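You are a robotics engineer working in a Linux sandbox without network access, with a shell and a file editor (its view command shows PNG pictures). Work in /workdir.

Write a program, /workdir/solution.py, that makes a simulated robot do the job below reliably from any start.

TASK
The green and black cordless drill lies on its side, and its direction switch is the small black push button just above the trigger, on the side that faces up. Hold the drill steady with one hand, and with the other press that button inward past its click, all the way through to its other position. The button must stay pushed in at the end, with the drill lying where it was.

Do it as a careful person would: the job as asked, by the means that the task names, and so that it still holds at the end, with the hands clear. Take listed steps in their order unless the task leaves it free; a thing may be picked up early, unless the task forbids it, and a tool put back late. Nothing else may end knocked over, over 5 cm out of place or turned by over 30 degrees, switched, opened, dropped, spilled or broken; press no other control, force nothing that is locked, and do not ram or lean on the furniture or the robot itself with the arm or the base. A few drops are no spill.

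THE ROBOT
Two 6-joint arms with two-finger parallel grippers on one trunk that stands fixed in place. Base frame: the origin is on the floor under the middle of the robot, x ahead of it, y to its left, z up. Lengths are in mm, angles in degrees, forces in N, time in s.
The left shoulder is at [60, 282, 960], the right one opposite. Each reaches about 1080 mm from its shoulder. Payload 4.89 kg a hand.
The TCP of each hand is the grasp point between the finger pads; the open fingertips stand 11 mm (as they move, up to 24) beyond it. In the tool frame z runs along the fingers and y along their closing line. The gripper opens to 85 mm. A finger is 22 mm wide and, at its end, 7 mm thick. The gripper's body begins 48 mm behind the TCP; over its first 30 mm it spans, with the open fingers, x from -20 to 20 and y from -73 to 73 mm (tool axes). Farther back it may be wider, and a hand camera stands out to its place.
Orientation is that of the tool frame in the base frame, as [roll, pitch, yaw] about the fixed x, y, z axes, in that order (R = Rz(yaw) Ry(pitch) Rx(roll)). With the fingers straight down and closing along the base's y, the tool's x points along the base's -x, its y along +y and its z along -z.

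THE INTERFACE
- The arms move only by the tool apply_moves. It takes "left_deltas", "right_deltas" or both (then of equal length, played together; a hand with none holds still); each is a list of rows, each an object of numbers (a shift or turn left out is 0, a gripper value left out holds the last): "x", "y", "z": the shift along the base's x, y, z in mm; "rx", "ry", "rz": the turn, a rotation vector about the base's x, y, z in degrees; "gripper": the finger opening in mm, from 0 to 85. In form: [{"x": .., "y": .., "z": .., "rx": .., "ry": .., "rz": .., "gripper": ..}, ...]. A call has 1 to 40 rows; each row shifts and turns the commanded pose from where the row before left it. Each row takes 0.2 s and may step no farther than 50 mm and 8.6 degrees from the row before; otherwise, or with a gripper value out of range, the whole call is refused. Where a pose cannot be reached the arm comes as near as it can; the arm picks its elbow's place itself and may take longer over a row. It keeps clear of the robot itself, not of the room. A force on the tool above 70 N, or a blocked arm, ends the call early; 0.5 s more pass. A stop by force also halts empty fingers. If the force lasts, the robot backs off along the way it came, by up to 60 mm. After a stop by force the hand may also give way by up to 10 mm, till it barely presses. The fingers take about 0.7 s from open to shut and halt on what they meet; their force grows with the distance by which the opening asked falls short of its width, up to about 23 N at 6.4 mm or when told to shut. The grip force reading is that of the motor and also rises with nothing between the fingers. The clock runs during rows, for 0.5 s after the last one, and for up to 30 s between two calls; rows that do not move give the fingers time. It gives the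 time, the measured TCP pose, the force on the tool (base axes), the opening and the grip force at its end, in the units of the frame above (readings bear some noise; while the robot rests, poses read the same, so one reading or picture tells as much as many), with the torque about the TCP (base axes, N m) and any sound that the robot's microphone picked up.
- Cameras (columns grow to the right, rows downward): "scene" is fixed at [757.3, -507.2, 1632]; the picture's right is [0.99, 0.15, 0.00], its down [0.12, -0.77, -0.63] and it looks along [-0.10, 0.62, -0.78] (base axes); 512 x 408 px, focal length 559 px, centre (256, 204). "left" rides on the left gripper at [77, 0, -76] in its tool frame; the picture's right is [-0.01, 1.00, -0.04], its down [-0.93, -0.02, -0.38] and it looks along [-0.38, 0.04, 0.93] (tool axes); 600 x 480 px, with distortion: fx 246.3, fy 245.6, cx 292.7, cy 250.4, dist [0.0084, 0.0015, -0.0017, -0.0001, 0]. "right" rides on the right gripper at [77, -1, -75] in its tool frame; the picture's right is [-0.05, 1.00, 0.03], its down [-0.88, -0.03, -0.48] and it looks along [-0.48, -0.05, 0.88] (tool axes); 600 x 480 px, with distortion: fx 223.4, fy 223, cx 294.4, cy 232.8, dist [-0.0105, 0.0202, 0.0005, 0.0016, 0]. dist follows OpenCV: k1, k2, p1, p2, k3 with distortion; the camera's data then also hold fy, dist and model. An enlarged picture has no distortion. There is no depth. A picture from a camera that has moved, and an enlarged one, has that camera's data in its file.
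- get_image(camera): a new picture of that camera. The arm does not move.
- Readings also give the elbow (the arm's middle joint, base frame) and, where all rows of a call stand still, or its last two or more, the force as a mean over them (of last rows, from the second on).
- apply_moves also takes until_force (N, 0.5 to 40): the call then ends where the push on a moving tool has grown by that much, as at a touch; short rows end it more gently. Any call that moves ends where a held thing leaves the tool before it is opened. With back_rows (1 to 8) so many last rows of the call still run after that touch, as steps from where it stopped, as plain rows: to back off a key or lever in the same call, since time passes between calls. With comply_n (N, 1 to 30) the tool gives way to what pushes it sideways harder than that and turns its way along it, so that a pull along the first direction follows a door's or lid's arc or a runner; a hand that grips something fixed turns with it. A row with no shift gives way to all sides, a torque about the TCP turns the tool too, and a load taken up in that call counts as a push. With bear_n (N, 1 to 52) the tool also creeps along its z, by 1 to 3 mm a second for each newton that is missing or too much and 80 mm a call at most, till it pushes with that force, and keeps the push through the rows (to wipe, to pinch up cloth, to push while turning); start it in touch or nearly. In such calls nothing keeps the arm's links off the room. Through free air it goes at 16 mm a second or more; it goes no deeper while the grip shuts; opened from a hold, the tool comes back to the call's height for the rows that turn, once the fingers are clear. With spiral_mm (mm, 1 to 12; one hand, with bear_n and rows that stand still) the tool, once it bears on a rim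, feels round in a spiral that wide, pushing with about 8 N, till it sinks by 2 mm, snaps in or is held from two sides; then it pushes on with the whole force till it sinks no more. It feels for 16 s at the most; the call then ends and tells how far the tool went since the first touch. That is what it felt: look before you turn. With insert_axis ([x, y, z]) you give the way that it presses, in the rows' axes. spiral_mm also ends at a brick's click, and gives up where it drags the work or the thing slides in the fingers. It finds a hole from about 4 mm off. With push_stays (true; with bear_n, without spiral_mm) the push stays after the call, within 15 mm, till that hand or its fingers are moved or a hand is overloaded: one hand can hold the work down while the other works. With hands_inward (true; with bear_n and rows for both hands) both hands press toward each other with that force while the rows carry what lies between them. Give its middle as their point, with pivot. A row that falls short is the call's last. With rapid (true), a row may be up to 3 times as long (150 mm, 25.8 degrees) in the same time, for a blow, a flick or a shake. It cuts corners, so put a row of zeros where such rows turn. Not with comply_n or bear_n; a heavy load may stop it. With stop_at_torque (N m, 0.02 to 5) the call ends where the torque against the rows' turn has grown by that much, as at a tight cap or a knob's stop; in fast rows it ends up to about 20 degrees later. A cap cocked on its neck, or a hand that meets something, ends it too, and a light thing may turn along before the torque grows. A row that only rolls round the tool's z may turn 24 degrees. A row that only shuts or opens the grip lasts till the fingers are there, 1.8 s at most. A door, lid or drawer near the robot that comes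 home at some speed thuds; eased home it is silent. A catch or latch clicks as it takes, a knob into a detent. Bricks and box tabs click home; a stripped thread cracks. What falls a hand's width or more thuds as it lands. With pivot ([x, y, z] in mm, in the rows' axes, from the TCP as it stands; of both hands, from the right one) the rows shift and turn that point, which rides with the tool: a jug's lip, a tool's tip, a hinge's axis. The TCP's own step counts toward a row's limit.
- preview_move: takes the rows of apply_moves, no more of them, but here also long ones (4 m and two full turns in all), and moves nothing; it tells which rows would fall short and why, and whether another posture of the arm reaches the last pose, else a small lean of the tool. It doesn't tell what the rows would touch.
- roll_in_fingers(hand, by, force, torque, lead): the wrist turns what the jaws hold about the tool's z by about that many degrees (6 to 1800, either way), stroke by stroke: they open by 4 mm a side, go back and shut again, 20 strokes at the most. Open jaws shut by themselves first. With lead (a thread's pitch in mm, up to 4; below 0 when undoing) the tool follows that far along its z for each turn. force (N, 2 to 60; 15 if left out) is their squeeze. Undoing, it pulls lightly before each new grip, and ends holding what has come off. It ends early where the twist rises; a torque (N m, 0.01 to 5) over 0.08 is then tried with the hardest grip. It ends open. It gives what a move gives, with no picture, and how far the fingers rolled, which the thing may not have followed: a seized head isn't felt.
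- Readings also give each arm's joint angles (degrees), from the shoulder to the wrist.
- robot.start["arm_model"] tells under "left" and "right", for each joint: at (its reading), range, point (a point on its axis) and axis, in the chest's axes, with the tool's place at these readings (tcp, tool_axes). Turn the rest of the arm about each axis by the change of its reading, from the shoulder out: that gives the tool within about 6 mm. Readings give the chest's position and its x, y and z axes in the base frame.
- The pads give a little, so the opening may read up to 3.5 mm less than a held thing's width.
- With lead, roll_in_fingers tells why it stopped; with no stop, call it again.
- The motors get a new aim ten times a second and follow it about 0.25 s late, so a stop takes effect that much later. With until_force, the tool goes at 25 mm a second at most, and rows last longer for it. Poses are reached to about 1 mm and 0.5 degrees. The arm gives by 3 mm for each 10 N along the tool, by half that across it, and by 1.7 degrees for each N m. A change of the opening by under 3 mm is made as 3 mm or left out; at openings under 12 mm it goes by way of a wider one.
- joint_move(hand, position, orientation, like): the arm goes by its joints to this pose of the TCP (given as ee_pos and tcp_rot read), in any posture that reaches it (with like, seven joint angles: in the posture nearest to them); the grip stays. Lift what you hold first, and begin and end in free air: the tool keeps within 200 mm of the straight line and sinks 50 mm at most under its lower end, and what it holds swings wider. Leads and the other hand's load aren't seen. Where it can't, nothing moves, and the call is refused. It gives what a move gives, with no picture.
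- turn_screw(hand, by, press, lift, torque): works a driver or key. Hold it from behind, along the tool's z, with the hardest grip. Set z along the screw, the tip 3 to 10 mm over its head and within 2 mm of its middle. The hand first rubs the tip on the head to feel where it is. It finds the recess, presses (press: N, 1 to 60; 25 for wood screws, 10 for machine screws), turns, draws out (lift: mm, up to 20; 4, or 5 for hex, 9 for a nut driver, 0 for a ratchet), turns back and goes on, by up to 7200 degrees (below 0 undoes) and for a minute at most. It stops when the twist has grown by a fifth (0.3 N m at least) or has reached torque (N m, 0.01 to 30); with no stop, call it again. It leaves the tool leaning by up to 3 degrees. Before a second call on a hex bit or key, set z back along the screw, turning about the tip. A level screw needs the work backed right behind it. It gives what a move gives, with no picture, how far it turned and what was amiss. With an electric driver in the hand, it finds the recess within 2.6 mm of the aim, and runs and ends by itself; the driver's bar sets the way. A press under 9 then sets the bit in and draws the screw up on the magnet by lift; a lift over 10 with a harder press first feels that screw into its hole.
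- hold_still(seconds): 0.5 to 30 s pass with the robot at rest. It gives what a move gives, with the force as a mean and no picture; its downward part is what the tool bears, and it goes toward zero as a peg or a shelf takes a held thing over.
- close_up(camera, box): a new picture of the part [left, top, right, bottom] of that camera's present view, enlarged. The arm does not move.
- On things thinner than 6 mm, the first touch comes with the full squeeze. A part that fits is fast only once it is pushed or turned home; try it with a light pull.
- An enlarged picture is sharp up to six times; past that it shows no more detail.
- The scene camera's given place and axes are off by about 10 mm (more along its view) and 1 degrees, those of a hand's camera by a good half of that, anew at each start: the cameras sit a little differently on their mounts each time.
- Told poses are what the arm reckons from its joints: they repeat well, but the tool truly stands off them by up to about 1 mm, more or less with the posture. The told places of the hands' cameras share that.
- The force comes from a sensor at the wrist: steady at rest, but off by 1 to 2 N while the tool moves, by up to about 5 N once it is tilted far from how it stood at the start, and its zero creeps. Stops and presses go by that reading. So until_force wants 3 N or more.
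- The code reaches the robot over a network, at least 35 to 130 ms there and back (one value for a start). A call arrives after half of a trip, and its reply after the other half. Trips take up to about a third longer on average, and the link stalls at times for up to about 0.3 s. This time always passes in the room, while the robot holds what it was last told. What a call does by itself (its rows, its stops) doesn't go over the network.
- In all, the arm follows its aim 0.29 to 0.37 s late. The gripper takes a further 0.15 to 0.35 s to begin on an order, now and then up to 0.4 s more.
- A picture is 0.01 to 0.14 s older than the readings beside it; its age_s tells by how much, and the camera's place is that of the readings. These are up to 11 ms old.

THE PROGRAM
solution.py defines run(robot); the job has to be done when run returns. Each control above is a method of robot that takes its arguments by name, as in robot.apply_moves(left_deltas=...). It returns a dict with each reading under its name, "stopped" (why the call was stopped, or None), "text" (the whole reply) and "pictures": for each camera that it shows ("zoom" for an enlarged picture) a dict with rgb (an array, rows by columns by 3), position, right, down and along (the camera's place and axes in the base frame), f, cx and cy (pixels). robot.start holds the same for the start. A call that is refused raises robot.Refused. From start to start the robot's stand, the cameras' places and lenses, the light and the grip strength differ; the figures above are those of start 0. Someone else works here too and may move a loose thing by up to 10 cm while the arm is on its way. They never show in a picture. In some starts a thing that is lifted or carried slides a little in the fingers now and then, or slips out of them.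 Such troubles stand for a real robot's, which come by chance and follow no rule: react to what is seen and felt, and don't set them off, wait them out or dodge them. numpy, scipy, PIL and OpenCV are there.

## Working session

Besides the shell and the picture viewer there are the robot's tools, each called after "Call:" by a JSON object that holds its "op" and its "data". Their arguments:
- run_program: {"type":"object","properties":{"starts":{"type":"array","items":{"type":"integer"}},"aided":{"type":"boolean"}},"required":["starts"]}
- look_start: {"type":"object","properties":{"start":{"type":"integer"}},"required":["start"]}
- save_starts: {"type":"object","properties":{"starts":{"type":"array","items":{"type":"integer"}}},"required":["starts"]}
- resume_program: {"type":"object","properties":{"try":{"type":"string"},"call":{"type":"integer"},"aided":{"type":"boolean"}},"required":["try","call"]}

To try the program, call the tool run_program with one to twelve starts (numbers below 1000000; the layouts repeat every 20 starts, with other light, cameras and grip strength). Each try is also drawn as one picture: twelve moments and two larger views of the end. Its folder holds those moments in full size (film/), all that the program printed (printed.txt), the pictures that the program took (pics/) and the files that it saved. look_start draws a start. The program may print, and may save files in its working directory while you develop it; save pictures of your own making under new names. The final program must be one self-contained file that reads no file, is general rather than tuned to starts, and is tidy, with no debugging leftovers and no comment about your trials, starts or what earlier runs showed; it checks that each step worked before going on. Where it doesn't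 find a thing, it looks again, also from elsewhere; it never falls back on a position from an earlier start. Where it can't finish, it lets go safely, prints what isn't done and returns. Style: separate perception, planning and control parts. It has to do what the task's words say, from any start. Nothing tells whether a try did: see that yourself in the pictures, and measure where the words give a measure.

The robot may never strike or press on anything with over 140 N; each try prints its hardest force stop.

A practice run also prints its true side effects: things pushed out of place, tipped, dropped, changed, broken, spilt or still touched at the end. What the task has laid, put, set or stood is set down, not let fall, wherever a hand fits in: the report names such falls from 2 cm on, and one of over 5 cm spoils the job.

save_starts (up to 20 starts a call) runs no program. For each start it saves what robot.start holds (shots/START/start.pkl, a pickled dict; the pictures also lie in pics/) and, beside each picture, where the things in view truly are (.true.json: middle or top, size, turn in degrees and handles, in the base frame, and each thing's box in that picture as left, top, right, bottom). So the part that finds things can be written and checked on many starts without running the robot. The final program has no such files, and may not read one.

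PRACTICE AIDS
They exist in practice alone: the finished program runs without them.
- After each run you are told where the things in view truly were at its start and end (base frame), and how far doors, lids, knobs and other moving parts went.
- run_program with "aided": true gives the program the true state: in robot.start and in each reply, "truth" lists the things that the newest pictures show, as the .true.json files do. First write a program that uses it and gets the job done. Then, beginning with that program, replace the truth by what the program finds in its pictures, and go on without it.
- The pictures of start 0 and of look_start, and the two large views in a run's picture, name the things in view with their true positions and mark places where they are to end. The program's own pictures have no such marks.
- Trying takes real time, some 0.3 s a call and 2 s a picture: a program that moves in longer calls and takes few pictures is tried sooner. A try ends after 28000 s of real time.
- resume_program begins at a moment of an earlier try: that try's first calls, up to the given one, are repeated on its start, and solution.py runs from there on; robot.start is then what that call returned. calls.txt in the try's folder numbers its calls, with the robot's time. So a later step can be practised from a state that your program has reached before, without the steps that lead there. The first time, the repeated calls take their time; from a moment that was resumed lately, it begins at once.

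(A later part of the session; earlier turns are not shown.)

```bash
cd /workdir; ls -R runs/002_start0; head -c 2500 runs/002_start0/printed.txt; cat runs/002_start0/calls.txt
```

```text
runs/002_start0:
calls.txt
film
film.png
pics
printed.txt
solution.py
views.pkl

runs/002_start0/film:
00_0s.png
01_0s.png
02_0s.png
03_5s.png
04_5s.png
05_5s.png
06_5s.png
07_5s.png
08_5s.png
09_5s.png
10_5s.png
11_5s.png

runs/002_start0/pics:
000_left.json
000_left.png
000_right.json
000_right.png
000_scene.json
000_scene.png
002_zoom.json
002_zoom.png
004_zoom.json
004_zoom.png
007_zoom.json
007_zoom.png
[{'name': 'cordless drill', 'centre': [881.0, 24.0, 811.0], 'size': [160.0, 59.0, 208.0], 'yaw': -87.0, 'tilt': 90, 'foot_top_z': [781.0, 842.0], 'handles': [[865.0, 20.0, 809.0]]}, {'name': 'scrap backing board', 'centre': [813.0, 243.0, 781.0], 'size': [130.0, 90.0, 18.0], 'yaw': -17.0, 'tilt': 0, 'foot_top_z': [772.0, 790.0]}, {'name': 'drill battery', 'centre': [785.0, 48.0, 808.0], 'size': [97.0, 56.0, 30.0], 'yaw': -87.0, 'tilt': 90, 'foot_top_z': [780.0, 836.0]}]
t: 2.8
left_ee_pos: [812.8, 98.1, 1062.8]
left_tcp_rot: [179.9, -6.8, -179.9]
left_ft_force: [-0.4, 0.6, 0.3]
left_wrist_torque: [-0.11, -0.09, 0.01]
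left_width: 85.3
left_grasp_force: 0.0
left_joint angles: [13.3, 62.8, 0.0, 3.0, 59.1, 88.5, 13.3]
left_elbow: [426.0, 326.0, 1153.9]
left hand out of reach, approached as far as the arm can: row 9 (row 9: joint 3 at its end (1 is at the shoulder); short by 17.0 mm and 0.0 degrees)
right_ee_pos: [505.0, -242.7, 1160.9]
right_tcp_rot: [-180.0, 0.0, -180.0]
right_ft_force: [0.3, 0.2, 0.0]
right_wrist_torque: [-0.04, 0.06, 0.0]
right_width: 85.3
right_grasp_force: 0.1
right_joint angles: [5.5, -4.3, 0.0, 91.5, 87.2, 90.0, 5.5]
right_elbow: [28.2, -416.1, 1384.0]
left joints allow a turn about the tool's z of: [180.0, -160.0]
chest position: [0.1, -0.1, 960.0]
chest axes: [[1.0, -0.0001, 0.0001], [0.0001, 1.0, 0.0], [-0.0001, 0.0, 1.0]]
[]
2.00 times; it has an f, cx and cy of its own
t: 4.0
left_ee_pos: [814.1, 97.4, 1059.1]
left_tcp_rot: [179.8, -7.0, -179.9]
left_ft_force: [-0.5, 0.3, 0.4]
left_wrist_torque: [-0.05, -0.07, 0.03]
left_width: 85.3
left_grasp_force: 0.0
left_joint angles: [13.3, 63.0, 0.0, 3.2, 59.4, 88.5, 13.3]
left_elbow: [427.0, 325.8, 1153.0]
left hand out of reach, approached as far as the arm can: row 1 (row 1: joint 3 at its end (1 is at the shoulder); short by 31.0 mm and 2.0 degrees)
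right_ee_pos: [505.2, -242.6, 1160.9]
right_tcp_rot: [-180.0, 0.0, -180.0]
right_ft_force: [0.4, 0.3, -0.1]
right_wrist_torque: [-0.05, 0.06, -0.01]
right_width: 85.3
right_grasp_force: 0.1
right_joint angles: [5.5, -4.2, 0.0, 91.5, 87.2, 90.0, 5.5]
right_elbow: [28.2, -416.1, 1384.0]
left joints allow a turn about the tool's z of: [180.0, -160.0]
chest position: [0.1, -0.1, 960.0]
chest axes: [[1.0, 0.0, 0.0], [0.0, 1.0, 0.0], [0.0, 0.0, 1.0]]
[]
2.00 times; it has an f, cx and cy of its own
t: 5.2
left_ee_pos: [815.9, 97.0, 1055.1]
left_tcp_rot: [-179.8, -6.9, 180.0]
left_ft_force: [-0.3, 0.4, 0.3]
left_wrist_torque: [-0.08, -0.03, 0.03]
le1 2.8 s apply_moves
2 3.0 s close_up
3 4.0 s apply_moves
4 4.1 s close_up
5 5.2 s apply_moves
6 5.3 s close_up
```

View /workdir/runs/002_start0/film.png

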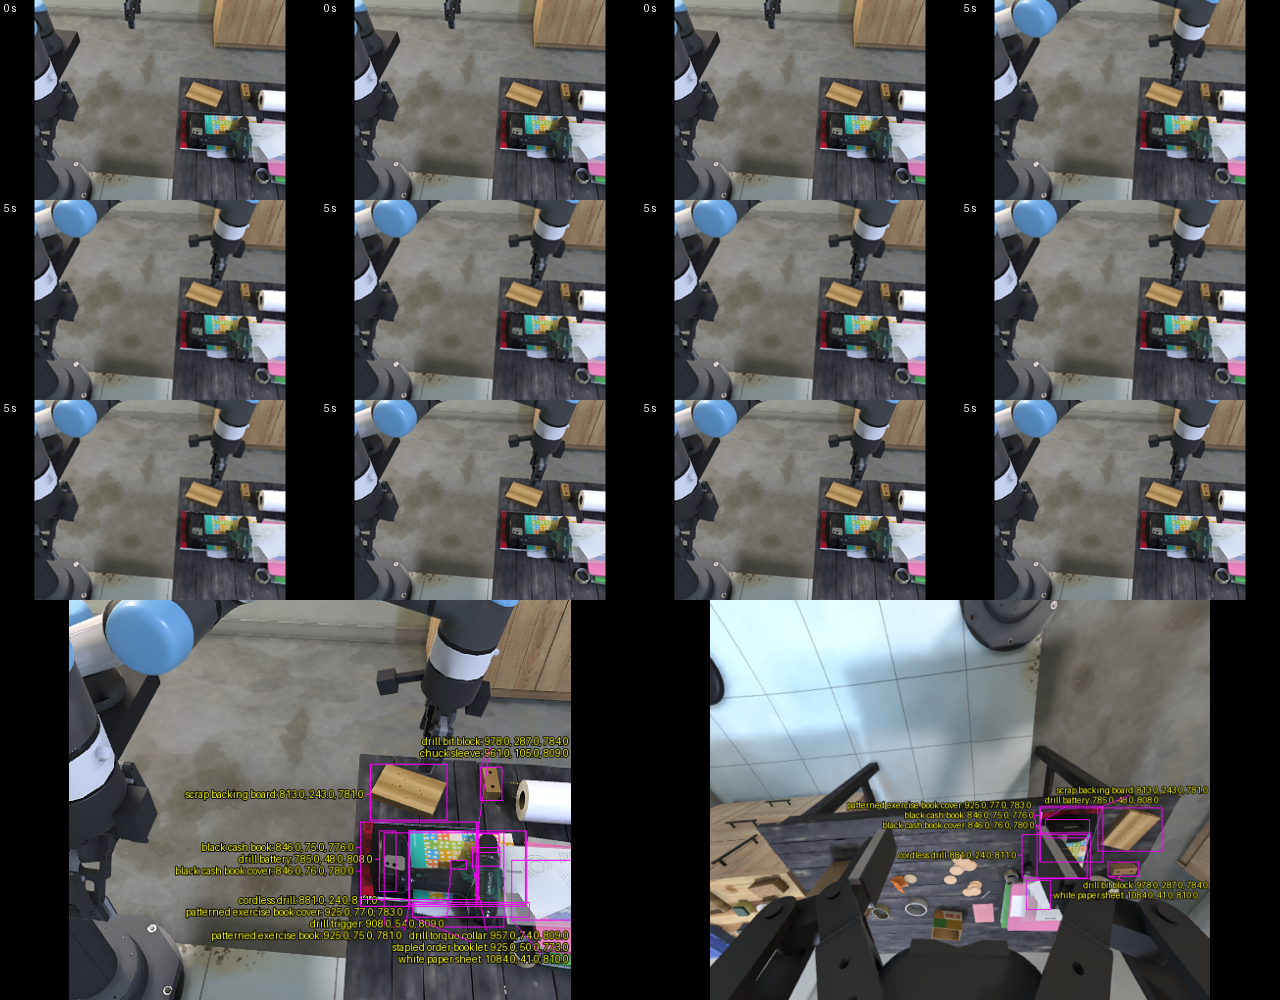

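View /workdir/runs/002_start0/pics/007_zoom.png

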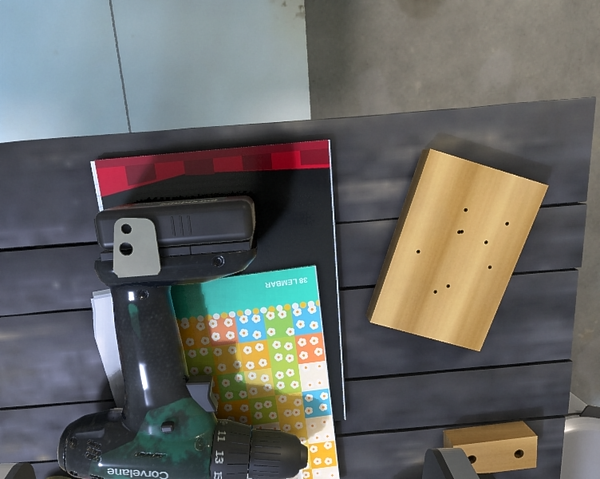

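```bash
cd /workdir; cat runs/002_start0/pics/007_zoom.json; python3 -c "
import pickle
o=pickle.load(open('runs/002_start0/views.pkl','rb'))
for t in o[-1]['truth']: print(t)
print(o[-1].keys()); print(o[-2].keys())
"; python3 -c "
import scipy,cv2,numpy,PIL; print(scipy.__version__,cv2.__version__,numpy.__version__)
import importlib
for m in ['matplotlib','sklearn','torch','skimage','numba']:
    try: importlib.import_module(m); print(m,'ok')
    except Exception as e: print(m,'no')
"; which gcc cc
```

```text
{"position": [749.2, 97.3, 1139.9], "right": [0.0109, 0.9992, 0.0379], "down": [0.9648, -0.0204, 0.2622], "along": [0.2629, 0.0337, -0.9643], "f": 491.7, "cx": 285.4, "cy": 299.1, "age_s": 0.046}{'name': 'cordless drill', 'centre': [881.0, 24.0, 811.0], 'size': [160.0, 59.0, 208.0], 'yaw': -87.0, 'tilt': 90, 'foot_top_z': [781.0, 842.0], 'handles': [[865.0, 20.0, 809.0]]}
{'name': 'drill direction switch', 'centre': [923.0, 33.0, 812.0], 'handles': [[923.0, 33.0, 834.0], [923.0, 33.0, 791.0]], 'moves': 'slides', 'axis': [-0.01, 0.0, 1.0], 'now': 3.0, 'shut_open': [-3.0, 3.0]}
{'name': 'drill battery', 'centre': [785.0, 48.0, 808.0], 'size': [97.0, 56.0, 30.0], 'yaw': -87.0, 'tilt': 90, 'foot_top_z': [780.0, 836.0]}
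{'name': 'drill trigger', 'centre': [908.0, 54.0, 809.0], 'handles': [[908.0, 62.0, 809.0]], 'moves': 'slides', 'axis': [0.06, -1.0, 0.0], 'now': -0.0, 'shut_open': [0.0, 8.0]}
{'name': 'black cash book cover', 'centre': [846.0, 76.0, 780.0], 'handles': [[852.0, -5.0, 780.0]], 'moves': 'turns', 'axis': [-1.0, -0.07, 0.0], 'pivot': [840.0, 158.0, 780.0], 'now': -0.0, 'shut_open': [0.0, 175.0]}
{'name': 'black cash book', 'centre': [846.0, 75.0, 776.0], 'size': [167.0, 220.0, 5.0], 'yaw': -86.0, 'tilt': 0, 'foot_top_z': [774.0, 779.0]}
{'name': 'drill torque collar', 'centre': [957.0, 74.0, 809.0], 'handles': [[957.0, 76.0, 809.0]], 'moves': 'turns', 'axis': [0.11, 0.99, 0.0], 'pivot': [943.0, -50.0, 809.0], 'now': 288.0, 'shut_open': [0.0, 288.0]}
{'name': 'chuck sleeve', 'centre': [961.0, 105.0, 809.0], 'handles': [[961.0, 104.0, 809.0]], 'moves': 'turns', 'axis': [0.11, 0.99, 0.0], 'pivot': [943.0, -50.0, 809.0], 'now': 1.5, 'shut_open': [0.0, 180.0]}
{'name': 'drill chuck', 'centre': [961.0, 108.0, 809.0], 'moves': 'turns', 'axis': [0.11, 0.99, 0.0], 'pivot': [943.0, -50.0, 809.0], 'now': -0.9, 'shut_open': [0.0, 360.0]}
{'name': 'patterned exercise book cover', 'centre': [925.0, 77.0, 783.0], 'handles': [[934.0, 3.0, 784.0]], 'moves': 'turns', 'axis': [-0.99, -0.11, 0.0], 'pivot': [917.0, 151.0, 784.0], 'now': -0.0, 'shut_open': [0.0, 175.0]}
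{'name': 'patterned exercise book', 'centre': [925.0, 75.0, 781.0], 'size': [154.0, 195.0, 3.0], 'yaw': -83.0, 'tilt': 0, 'foot_top_z': [780.0, 783.0]}
{'name': 'stapled order booklet', 'centre': [925.0, 50.0, 773.0], 'size': [140.0, 194.0, 2.0], 'yaw': -80.0, 'tilt': 0, 'foot_top_z': [772.0, 774.0]}
{'name': 'scrap backing board', 'centre': [813.0, 243.0, 781.0], 'size': [130.0, 90.0, 18.0], 'yaw': -17.0, 'tilt': 0, 'foot_top_z': [772.0, 790.0]}
{'name': 'paper receipt', 'centre': [995.0, 88.0, 784.0], 'corners': [[1021.0, 47.0, 784.0], [1016.0, 132.0, 784.0], [970.0, 129.0, 784.0], [975.0, 44.0, 784.0]], 'top_z': 785.0, 'own_corners': [[970.0, 129.0, 784.0], [975.0, 44.0, 784.0], [1021.0, 47.0, 784.0], [1016.0, 132.0, 784.0]], 'lies_open': 1.0}
{'name': 'white paper sheet', 'centre': [1084.0, 41.0, 810.0], 'corners': [[1167.0, 47.0, 814.0], [1129.0, 112.0, 812.0], [1000.0, 35.0, 804.0], [1038.0, -29.0, 806.0]], 'top_z': 814.0, 'own_corners': [[1000.0, 35.0, 804.0], [1038.0, -29.0, 806.0], [1167.0, 47.0, 814.0], [1129.0, 112.0, 812.0]], 'lies_open': 1.0}
{'name': 'drill bit block', 'centre': [978.0, 287.0, 784.0], 'size': [68.0, 29.0, 24.0], 'yaw': -84.0, 'tilt': 0, 'foot_top_z': [772.0, 796.0]}
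dict_keys(['stopped', 'text', '2.00 times; it has an f, cx and cy of its own', 'truth', 'pictures'])
dict_keys(['stopped', 'text', 't', 'left_ee_pos', 'left_tcp_rot', 'left_ft_force', 'left_wrist_torque', 'left_width', 'left_grasp_force', 'left_joint angles', 'left_elbow', 'left hand out of reach, approached as far as the arm can', 'right_ee_pos', 'right_tcp_rot', 'right_ft_force', 'right_wrist_torque', 'right_width', 'right_grasp_force', 'right_joint angles', 'right_elbow', "left joints allow a turn about the tool's z of", 'chest position', 'chest axes', 'truth', 'pictures'])
1.16.1 4.12.0 2.3.5
matplotlib no
sklearn no
torch no
skimage no
numba nowhich: no gcc in (/usr/local/sbin:/usr/local/bin:/usr/sbin:/usr/bin:/sbin:/bin)
which: no cc in (/usr/local/sbin:/usr/local/bin:/usr/sbin:/usr/bin:/sbin:/bin)
```

```bash
cd /workdir; cat > dev/lib.py <<'E'
import numpy as np, cv2, pickle
from scipy.spatial.transform import Rotation as Rot
from scipy.optimize import least_squares
def RR(rpy): return Rot.from_euler('xyz',rpy,degrees=True).as_matrix()
DOWN=np.array([[-1.,0,0],[0,1,0],[0,0,-1]])
def rz(a): return Rot.from_euler('z',a,degrees=True).as_matrix()
def ry(a): return Rot.from_euler('y',a,degrees=True).as_matrix()
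def rx(a): return Rot.from_euler('x',a,degrees=True).as_matrix()
def rv(v): return Rot.from_rotvec(v,degrees=True).as_matrix()
def lg(R): return Rot.from_matrix(R).as_rotvec(degrees=True)
class Arm:
    def __init__(s,start,h):
        m=start['arm_model'][h]
        s.idx=[0,1,3,4,5,6]
        s.at=np.array(m['at'])[s.idx]; s.rng=np.array(m['range'])[s.idx]
        c=np.array(start['chest position'])
        s.pt=np.array(m['point'])[s.idx]+c; s.ax=np.array(m['axis'])[s.idx]
        s.ax/=np.linalg.norm(s.ax,axis=1)[:,None]
        s.tcp=np.array(m['tcp'])+c; s.R0=np.array(m['tool_axes']).T
    def fk(s,q):
        R=np.eye(3); t=np.zeros(3); P=[];A=[]
        for a,p,d in zip(s.ax,s.pt,np.radians(q-s.at)):
            P.append(R@p+t);A.append(R@a)
            Q=cv2.Rodrigues(a*d)[0]
            t=t+R@(p-Q@p); R=R@Q
        return R@s.tcp+t,R@s.R0,np.array(P),np.array(A)
    def ik(s,p,R,q=None):
        q=np.array(s.at if q is None else q,float)
        for i in range(60):
            pp,Rr,P,A=s.fk(q)
            e=np.r_[p-pp,200*cv2.Rodrigues(R@Rr.T)[0].ravel()]
            if np.linalg.norm(e)<0.1:
                q[5]=(q[5]+180)%360-180
                return q
            J=np.vstack([np.cross(A,pp-P).T,200*A.T])
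            d=np.degrees(np.linalg.solve(J.T@J+25*np.eye(6),J.T@e))
            q+=d*min(1,20/np.abs(d).max())
            q[2]=max(q[2],3)
        return None
class Ctl:
    def __init__(s,robot):
        s.r=robot; s.last=robot.start; s.n=0
        s.arm={h:Arm(robot.start,h) for h in('left','right')} if 'arm_model' in robot.start else None
    def pose(s,h): return np.array(s.last[h+'_ee_pos'],float),RR(s.last[h+'_tcp_rot'])
    def q(s,h): return np.array(s.last[h+'_joint angles'])[[0,1,3,4,5,6]]
    def rows(s,h,p,R=None,g=None,step=40,astep=8):
        p0,R0=s.pose(h)
        if R is None: R=R0
        d=np.array(p,float)-p0
        ax=np.cross(R0[:,2],R[:,2]); sw=ax/(np.linalg.norm(ax)+1e-12)*np.degrees(np.arctan2(np.linalg.norm(ax),R0[:,2]@R[:,2]))
        tw=lg((rv(sw)@R0).T@R)[2]
        if abs(tw)>60:
            a=s.arm[h]; q=a.ik(np.array(p,float),R,s.q(h))
            if q is not None:
                want=(q[5]-s.q(h)[5])*np.sign(a.ax[5]@a.R0[:,2])
                tw+=360*np.round((want-tw)/360)
        n=max(1,int(np.ceil(max(np.linalg.norm(d)/step,np.hypot(np.linalg.norm(sw),tw)/astep))))
        out=[];prev=R0
        for i in range(1,n+1):
            cur=rv(sw*i/n)@R0@rz(tw*i/n)
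            row=dict(zip(['x','y','z','rx','ry','rz'],map(float,np.r_[d/n,lg(cur@prev.T)])))
            if g is not None: row['gripper']=g
            prev=cur; out.append(row)
        return out
    def move(s,h,p,R=None,g=None,step=40,astep=8,**kw):
        rows=s.rows(h,p,R,g,step,astep)
        for i in range(0,len(rows),40):
            s.last=s.r.apply_moves(**{h+'_deltas':rows[i:i+40]},**kw)
        s.say(h,p)
        return s.last
    def say(s,h,p=None):
        l=s.last
        print(h,'t',l['t'],'pos',l[h+'_ee_pos'],'err',None if p is None else np.round(np.array(l[h+'_ee_pos'])-p,1),'rot',l[h+'_tcp_rot'],'F',l[h+'_ft_force'],'w',l[h+'_width'],l[h+'_grasp_force'],'q',l[h+'_joint angles'],'stop',l['stopped'])
        for ln in l['text'].split('\n'):
            if not ln.startswith(('t:','left_','right_','chest','left joints','right joints')): print('    >>',ln)
    def save(s,name,obj):
        pickle.dump(obj,open(name+'.pkl','wb'))
    def zoom(s,h,pic,P,half):
        d=P-pic['position']; z=d@pic['along']
        u=pic['cx']+pic['f']*(d@pic['right'])/z; v=pic['cy']+pic['f']*(d@pic['down'])/z
        return s.r.close_up(camera=h,box=[int(u-half*1.25),int(v-half),int(u+half*1.25),int(v+half)])
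def tool(az,tilt,spin):
    return rz(az)@ry(-tilt)@DOWN@rz(spin)
E
cat dev/lib.py > solution.py; cat >> solution.py <<'E'
def run(robot):
    c=Ctl(robot)
    B=np.array([923.,33,834])
    out=[]
    h='left'
    for off,az,tilt,spin in [((-40,0,130),0,30,180),((-30,0,60),0,30,180),((-10,0,35),0,35,180),((0,20,40),-20,30,90),((-10,0,50),0,25,0)]:
        R=tool(az,tilt,spin)
        print(c.arm[h].ik(B+off,R))
        r=c.move(h,B+off,R,85)
        g=robot.get_image(camera=h)
        z=c.zoom(h,g['pictures'][h],B,50)
        out.append((r,g,z))
    c.move(h,B+(-10,0,70),R,0)
    g=robot.get_image(camera=h)
    z=c.zoom(h,g['pictures'][h],c.pose(h)[0]+R[:,2]*10,60)
    c.save('views',out)
E
```

```text
(no output)
```

Call:
{"op": "run_program", "data": {"starts": [0], "aided": true}}

```text
start 0: the program ran to its end; ended at 18 s after 18 calls; force stops 0; side effects: none; picture: runs/003_start0/film.png
truly, at the start (base frame, mm): cordless drill middle [881.0, 24.0, 811.0], turned -87.0 degrees; scrap backing board middle [813.0, 243.0, 781.0], turned -17.0 degrees; drill battery middle [785.0, 48.0, 808.0], turned -87.0 degrees
truly, at the end (base frame, mm): cordless drill middle [881.0, 24.0, 811.0], turned -87.0 degrees; drill direction switch middle [923.0, 33.0, 812.0], slid to 3.0 (shut -3.0, open 3.0); drill trigger middle [908.0, 54.0, 809.0], slid to -0.0 (shut 0.0, open 8.0); drill torque collar middle [957.0, 74.0, 809.0], turned to 288.0 degrees (shut 0.0, open 288.0); chuck sleeve middle [961.0, 105.0, 809.0], turned to 1.5 degrees (shut 0.0, open 180.0); patterned exercise book cover middle [925.0, 77.0, 783.0], turned to -0.0 degrees (shut 0.0, open 175.0); drill chuck middle [961.0, 108.0, 809.0], turned to -0.9 degrees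 (shut 0.0, open 360.0); patterned exercise book middle [925.0, 75.0, 781.0], turned -83.0 degrees; stapled order booklet middle [925.0, 50.0, 773.0], turned -80.0 degrees; black cash book cover middle [846.0, 76.0, 780.0], turned to -0.0 degrees (shut 0.0, open 175.0); black cash book middle [846.0, 75.0, 776.0], turned -86.0 degrees; drill battery middle [785.0, 48.0, 808.0], turned -87.0 degrees; white paper sheet middle [1084.0, 41.0, 810.0], its own corners [[1000.0, 35.0, 804.0], [1038.0, -29.0, 806.0], [1167.0, 47.0, 814.0], [1129.0, 112.0, 812.0]], 100% lying open; small tape roll middle [1021.0, -78.0, 781.0], turned -98.0 degrees; plastic document sleeve middle [1114.0, 45.0, 810.0], turned -87.0 degrees; scrap backing board middle [813.0, 243.0, 781.0], turned -17.0 degrees
truly, parts that move: drill trigger slides from 0 (shut) to 8 (open) mm: -0 at the start, -0 to -0 on the way, -0 at the end; drill torque collar turns from 0 (shut) to 288 (open) degrees: 288 at the start, 288 to 288 on the way, 288 at the end; chuck sleeve turns from 0 (shut) to 180 (open) degrees: 1.5 at the start, 1.5 to 1.5 on the way, 1.5 at the end; drill chuck turns from 0 (shut) to 360 (open) degrees: -0.9 at the start, -0.9 to -0.9 on the way, -0.9 at the end; patterned exercise book cover turns from 0 (shut) to 175 (open) degrees: -0 at the start, -0 to -0 on the way, -0 at the end; black cash book cover turns from 0 (shut) to 175 (open) degrees: -0 at the start, -0 to -0 on the way, -0 at the end; drill direction switch slides from -3 (shut) to 3 (open) mm: 3 at the start, 3 to 3 on the way, 3 at the end; drill speed slider slides from 0 (shut) to 10 (open) mm: 0 at the start, 0 to 0 on the way, 0 at the end
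[  19.23971353   49.96998738   55.96921086  134.53610504   99.47775603
 -163.18064466]
left t 5.5 pos [882.3, 32.5, 962.3] err [-0.7 -0.5 -1.7] rot [180.0, -30.0, 0.0] F [0.3, 0.0, 0.1] w 85.3 0.0 q [19.3, 50.0, 0.0, 56.1, 134.6, 99.5, -163.1] stop None
[  19.00356098   55.03030718   57.14169726  140.80331804   99.36466613
 -163.39079351]
left t 7.0 pos [893.1, 32.9, 894.4] err [ 0.1 -0.1  0.4] rot [179.9, -30.0, 0.1] F [-0.3, -0.1, -0.3] w 85.3 0.1 q [19.0, 55.0, 0.0, 57.1, 140.7, 99.4, -163.3] stop None
[  18.95245344   58.8014126    56.59958713  148.91738796  100.73046864
 -164.28713772]
left t 8.3 pos [912.7, 32.9, 869.3] err [-0.3 -0.1  0.3] rot [-179.8, -34.8, 0.0] F [0.2, -0.1, -0.5] w 85.3 0.1 q [19.0, 58.8, 0.0, 56.3, 148.4, 100.9, -164.2] stop None
[ 14.04240176  57.55223121  55.62442911 143.0438957   87.0196142
 -95.16236336]
left t 11.5 pos [923.3, 53.6, 874.5] err [0.3 0.6 0.5] rot [149.8, -0.2, 70.0] F [0.3, -0.7, -0.9] w 85.3 0.1 q [14.1, 57.6, 0.0, 55.7, 143.3, 87.2, -95.3] stop None
[ 18.14082748  59.6059681   47.03519832 130.54511356  97.55531205
  16.53960752]
left t 15.4 pos [913.4, 31.6, 883.8] err [ 0.4 -1.4 -0.2] rot [-179.8, 25.1, -179.9] F [0.0, 0.0, -0.2] w 85.3 0.1 q [18.2, 59.8, 0.0, 46.8, 130.6, 97.5, 16.7] stop None
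left t 17.4 pos [913.4, 33.4, 904.2] err [0.4 0.4 0.2] rot [-179.9, 24.9, -179.9] F [0.5, 0.3, -0.8] w 0.0 18.5 q [18.1, 58.7, 0.0, 45.7, 128.2, 97.4, 16.6] stop None
```

```bash
cd /workdir; ls runs/003_start0/pics; cat > dev/grid.py <<'E'
import sys,cv2,numpy as np
out,cols,scale=sys.argv[1],int(sys.argv[2]),float(sys.argv[3])
ims=[cv2.imread(f) for f in sys.argv[4:]]
H=max(i.shape[0] for i in ims);W=max(i.shape[1] for i in ims)
ims=[cv2.copyMakeBorder(i,0,H-i.shape[0],0,W-i.shape[1],0) for i in ims]
while len(ims)%cols: ims.append(ims[0]*0)
g=np.vstack([np.hstack(ims[i:i+cols]) for i in range(0,len(ims),cols)])
if scale!=1: g=cv2.resize(g,None,fx=scale,fy=scale,interpolation=cv2.INTER_AREA if scale<1 else cv2.INTER_CUBIC)
cv2.imwrite(out,g)
E
cd runs/003_start0/pics; python3 ../../../dev/grid.py ../../../dev/a.png 3 1 $(ls *_left.png | tail -n +2); python3 ../../../dev/grid.py ../../../dev/b.png 3 1 *_zoom.png
```

```text
000_left.json
000_left.png
000_right.json
000_right.png
000_scene.json
000_scene.png
003_left.json
003_left.png
004_zoom.json
004_zoom.png
006_left.json
006_left.png
007_zoom.json
007_zoom.png
009_left.json
009_left.png
010_zoom.json
010_zoom.png
013_left.json
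013_left.png
014_zoom.json
014_zoom.png
016_left.json
016_left.png
017_zoom.json
017_zoom.png
020_left.json
020_left.png
021_zoom.json
021_zoom.png
```

View /workdir/dev/a.png

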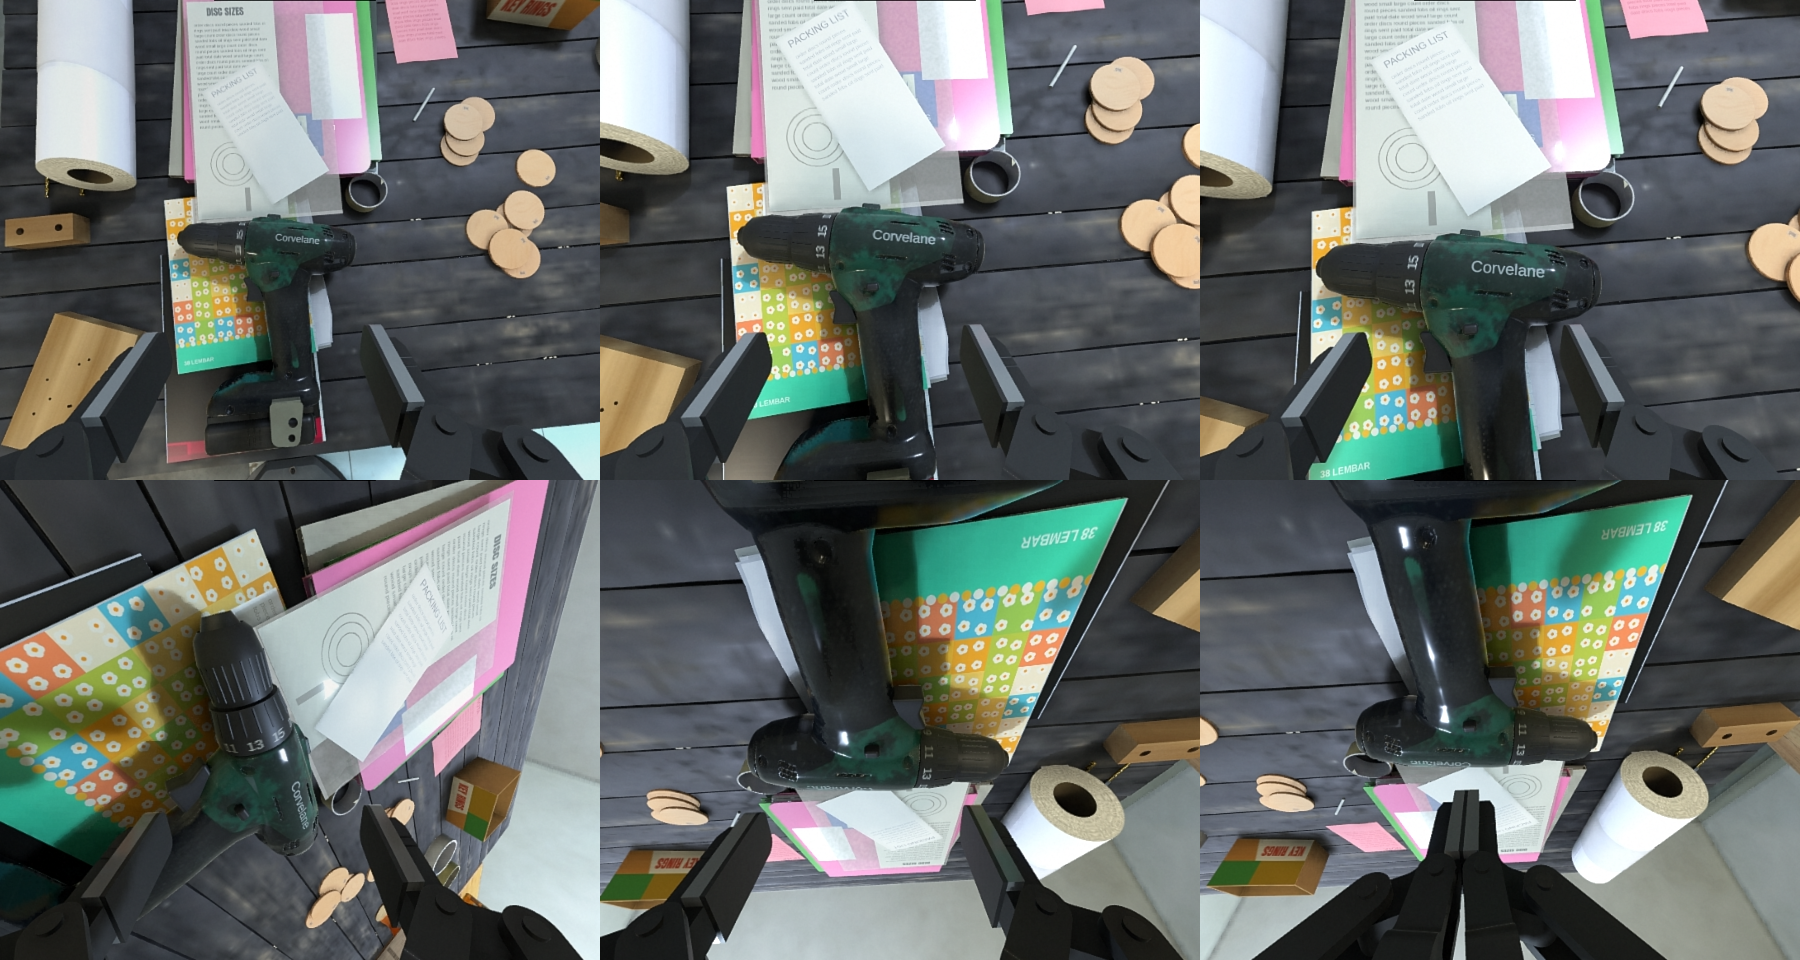

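View /workdir/dev/b.png

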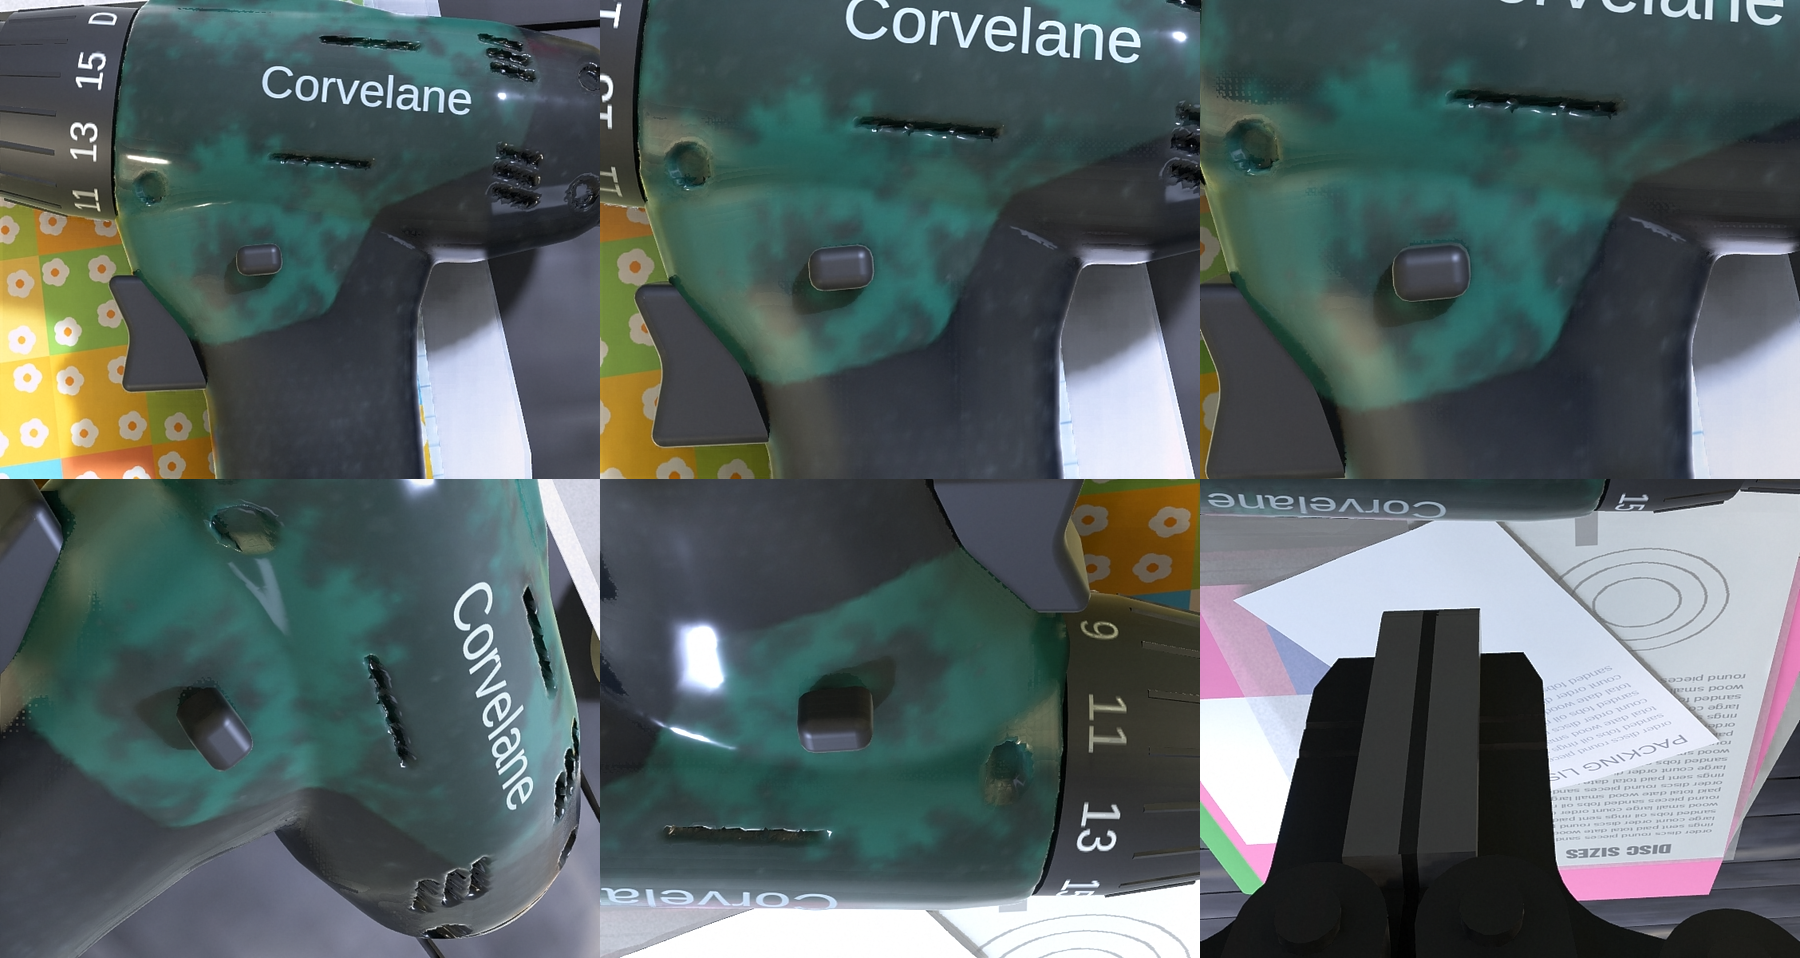

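```bash
cd /workdir; cat > dev/geo.py <<'E'
import numpy as np,cv2
def project(pic,P):
    d=np.asarray(P,float)-pic['position']
    z=d@pic['along']; x=d@pic['right']/z; y=d@pic['down']/z
    if 'dist' in pic:
        k1,k2,p1,p2,k3=pic['dist']; r2=x*x+y*y; g=1+r2*(k1+r2*(k2+r2*k3))
        x,y=x*g+2*p1*x*y+p2*(r2+2*x*x), y*g+p1*(r2+2*y*y)+2*p2*x*y
    return np.stack([pic['cx']+pic['f']*x,pic['cy']+pic.get('fy',pic['f'])*y],-1)
def ortho(pic,O,yaw,ur,vr,res,z=0):
    # rows: u descending, cols: v descending
    u=np.arange(ur[1],ur[0],-res); v=np.arange(vr[1],vr[0],-res)
    U,V=np.meshgrid(u,v,indexing='ij'); c,s=np.cos(np.radians(yaw)),np.sin(np.radians(yaw))
    P=np.stack([O[0]+c*U-s*V,O[1]+s*U+c*V,O[2]+z+0*U],-1)
    m=project(pic,P).astype(np.float32)
    return cv2.remap(pic['rgb'],m[...,0],m[...,1],cv2.INTER_CUBIC)
def gridlines(im,ur,vr,res,step=10):
    im=im.copy()
    for u in range(int(np.ceil(ur[0]/step))*step,int(ur[1]),step):
        r=int(round((ur[1]-u)/res)); 
        for v in range(int(np.ceil(vr[0]/step))*step,int(vr[1]),step):
            cv2.circle(im,(int(round((vr[1]-v)/res)),r),1,(255,0,0),-1)
        if u%(2*step)==0: cv2.putText(im,str(u),(0,r+4),0,0.4,(255,255,0),1)
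    for v in range(int(np.ceil(vr[0]/step))*step,int(vr[1]),step):
        if v%(2*step)==0: cv2.putText(im,str(v),(int((vr[1]-v)/res)-10,12),0,0.4,(255,0,255),1)
    return im
E
cat > dev/t1.py <<'E'
import pickle,sys; sys.path.insert(0,'dev')
from geo import *
o=pickle.load(open('runs/003_start0/views.pkl','rb'))
pic=o[0][1]['pictures']['left']
print(pic['position'])
ur,vr=(-175,85),(-110,110)
im=ortho(pic,[923,33,809],3,ur,vr,0.25)
im=(255*(im/255.)**0.6).astype(np.uint8)
pic=o[1][2]['pictures']['zoom']
im2=ortho(pic,[923,33,834],3,(-40,64),(-44,44),0.1)
cv2.imwrite('dev/a.png',np.hstack([gridlines(im,ur,vr,0.25),gridlines(im2,(-40,64),(-44,44),0.1,5)])[:,:,::-1])
E
python3 dev/t1.py
```

```text
[ 910.4   32.4 1066.7]
```

View /workdir/dev/a.png

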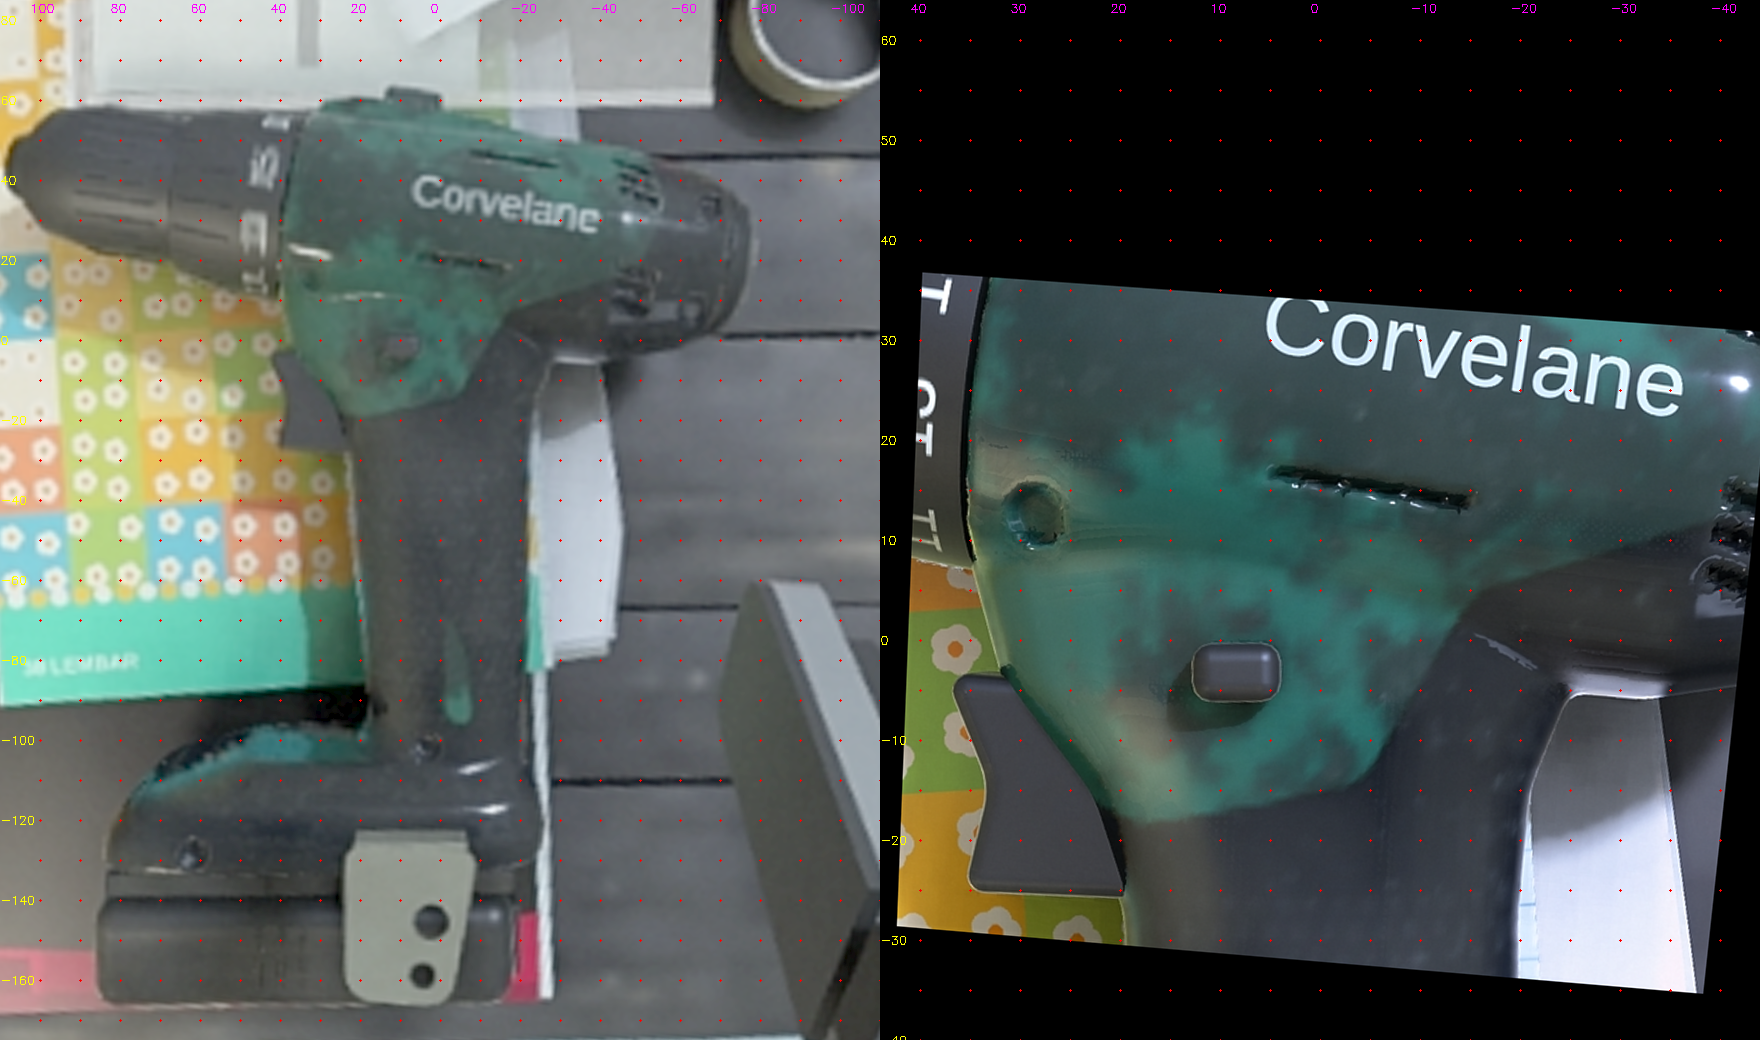

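```bash
cd /workdir; cat dev/lib.py > solution.py; cat >> solution.py <<'E'
def run(robot):
    c=Ctl(robot)
    B=np.array([923.,33,834]); D=rz(3)
    h='right'
    R=D@rx(15)@ry(-30)@DOWN@rz(180)
    P=B+D@np.array([-57,-10,-22])
    print(R[:,2],c.arm[h].ik(P,R))
    c.move(h,P-R[:,2]*120,R,70)
    c.move(h,P,R,step=10,until_force=6)
    robot.get_image(camera=h)
    c.last=robot.apply_moves(right_deltas=[{'gripper':0}]); c.say(h)
    c.last=robot.hold_still(seconds=1); c.say(h)
    robot.get_image(camera=h)
    robot.close_up(camera='scene',box=[260,120,512,340])
    h='left'
    c.move(h,B+(-50,200,150),tool(-45,35,180),0)
    for az in (-20,-35,-50,-65):
      for tilt in (25,35,45):
        for spin in (180,):
            R=D@tool(az,tilt,spin)
            P=B-np.array([0,0,6])-R@np.array([-11,0,24])
            q=c.arm[h].ik(P,R,c.q(h))
            rows=c.rows(h,P+(0,0,60),R,step=1000,astep=60)+[{'z':-20}]*3
            r=robot.preview_move(left_deltas=rows)
            print(az,tilt,spin,None if q is None else q.round(),r['text'][:300].replace('\n',' | '))
E
```

```text
(no output)
```

Call:
{"op": "run_program", "data": {"starts": [0], "aided": true}}

```text
start 0: the program ran to its end; ended at 21 s after 20 calls; force stops 0; side effects: exercise book cover is still touched; drill is still touched; picture: runs/004_start0/film.png
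truly, at the start (base frame, mm): cordless drill middle [881.0, 24.0, 811.0], turned -87.0 degrees; scrap backing board middle [813.0, 243.0, 781.0], turned -17.0 degrees; drill battery middle [785.0, 48.0, 808.0], turned -87.0 degrees
truly, at the end (base frame, mm): cordless drill middle [881.0, 23.0, 811.0], turned -87.0 degrees; drill direction switch middle [923.0, 32.0, 812.0], slid to 3.0 (shut -3.0, open 3.0); drill trigger middle [909.0, 53.0, 809.0], slid to -0.0 (shut 0.0, open 8.0); black cash book cover middle [846.0, 76.0, 780.0], turned to -0.0 degrees (shut 0.0, open 175.0); black cash book middle [846.0, 75.0, 776.0], turned -86.0 degrees; stapled order booklet middle [925.0, 50.0, 773.0], turned -80.0 degrees; drill battery middle [786.0, 48.0, 808.0], turned -87.0 degrees; patterned exercise book middle [931.0, 78.0, 781.0], turned -88.0 degrees; patterned exercise book cover middle [931.0, 80.0, 783.0], turned to -0.0 degrees (shut 0.0, open 175.0); drill torque collar middle [958.0, 73.0, 809.0], turned to 288.0 degrees (shut 0.0, open 288.0); drill speed slider middle [984.0, 32.0, 810.0], slid to -0.0 (shut 0.0, open 10.0); chuck sleeve middle [961.0, 104.0, 809.0], turned to 1.5 degrees (shut 0.0, open 180.0); drill chuck middle [962.0, 107.0, 809.0], turned to -0.9 degrees (shut 0.0, open 360.0); paper receipt middle [1001.0, 86.0, 784.0], its own corners [[978.0, 129.0, 784.0], [978.0, 44.0, 784.0], [1024.0, 43.0, 784.0], [1024.0, 128.0, 784.0]], 100% lying open; small tape roll middle [1021.0, -78.0, 781.0], turned -98.0 degrees; scrap backing board middle [813.0, 243.0, 781.0], turned -17.0 degrees
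truly, parts that move: drill trigger slides from 0 (shut) to 8 (open) mm: -0 at the start, -0 to -0 on the way, -0 at the end; black cash book cover turns from 0 (shut) to 175 (open) degrees: -0 at the start, -0 to -0 on the way, -0 at the end; patterned exercise book cover turns from 0 (shut) to 175 (open) degrees: -0 at the start, -0 to -0 on the way, -0 at the end; drill torque collar turns from 0 (shut) to 288 (open) degrees: 288 at the start, 288 to 288 on the way, 288 at the end; chuck sleeve turns from 0 (shut) to 180 (open) degrees: 1.5 at the start, 1.5 to 1.5 on the way, 1.5 at the end; drill chuck turns from 0 (shut) to 360 (open) degrees: -0.9 at the start, -0.9 to -0.9 on the way, -0.9 at the end; drill direction switch slides from -3 (shut) to 3 (open) mm: 3 at the start, 3 to 3 on the way, 3 at the end; drill speed slider slides from 0 (shut) to 10 (open) mm: 0 at the start, 0 to 0 on the way, -0 at the end
[ 0.48758398  0.25000466 -0.8365163 ] [  19.05820865   59.16186863   64.60388134  156.72790557   85.57168871
 -158.60054235]
right t 5.4 pos [808.8, -9.7, 912.3] err [ 0.7  0.3 -0.1] rot [-162.7, -28.7, -5.5] F [-0.7, 0.5, 0.0] w 70.3 0.1 q [18.2, 43.5, 0.0, 78.5, 154.7, 85.0, -159.2] stop None
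right t 11.0 pos [865.7, 19.6, 811.8] err [-0.9 -0.4 -0.2] rot [-163.2, -28.8, -5.4] F [-0.5, 0.7, 0.8] w 70.3 0.0 q [19.1, 59.1, 0.0, 64.6, 156.4, 85.8, -158.6] stop None
right t 13.4 pos [866.1, 19.8, 813.4] err None rot [-163.0, -29.3, -5.5] F [-1.1, 0.3, 2.7] w 46.4 22.4 q [19.1, 59.0, 0.0, 64.8, 157.1, 85.9, -158.6] stop None
right t 15.1 pos [866.2, 19.8, 813.4] err None rot [-163.0, -29.3, -5.5] F [-0.9, 0.3, 2.7] w 46.4 23.0 q [19.1, 59.0, 0.0, 64.9, 157.1, 85.9, -158.6] stop None
left t 19.7 pos [871.6, 233.5, 982.7] err [-1.4  0.5 -1.3] rot [-180.0, -35.0, -45.1] F [0.3, -0.5, -0.6] w 0.0 18.6 q [-3.7, 37.3, 0.0, 76.6, 138.7, 64.4, 136.9] stop None
-20 25 180 [ 16.  61.  48. 135.  90. 179.] left hand would fall short: row 1, 2, 3, 4 (row 1: joint 6 at its end (1 is at the shoulder); short by 18.0 mm and 3.0 degrees; no clear posture reaches the last pose from here; it does with the tool turned by [-13.0, 4.0, -6.0] degrees about the base axes)
-20 35 180 [ 16.  59.  59. 153.  89. 179.] left hand would fall short: row 1, 2, 3, 4 (row 1: joint 6 at its end (1 is at the shoulder); short by 18.0 mm and 3.0 degrees; no clear posture reaches the last pose from here; it does with the tool turned by [-12.0, 4.0, -9.0] degrees about the base axes)
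-20 45 180 [ 16.  59.  66. 170.  89. 179.] left hand would fall short: row 1, 2, 3, 4 (row 1: joint 6 at its end (1 is at the shoulder); short by 21.0 mm and 3.0 degrees; no clear posture reaches the last pose from here; it does with the tool turned by [-10.0, 3.0, -11.0] degrees about the base axes)
-35 25 180 [ 14.  61.  48. 133.  83. 164.] every row is in reach
-35 35 180 [ 13.  59.  59. 152.  79. 164.] every row is in reach
-35 45 180 [ 12.  59.  67. 169.  76. 166.] every row is in reach
-50 25 180 [ 12.  62.  46. 129.  76. 148.] every row is in reach
-50 35 180 [ 11.  59.  57. 146.  70. 149.] every row is in reach
-50 45 180 [  9.  59.  64. 162.  64. 151.] every row is in reach
-65 25 180 [ 11.  64.  41. 121.  71. 132.] every row is in reach
-65 35 180 [  9.  61.  52. 136.  63. 133.] every row is in reach
-65 45 180 [  7.  61.  59. 149.  54. 135.] every row is in reach
```

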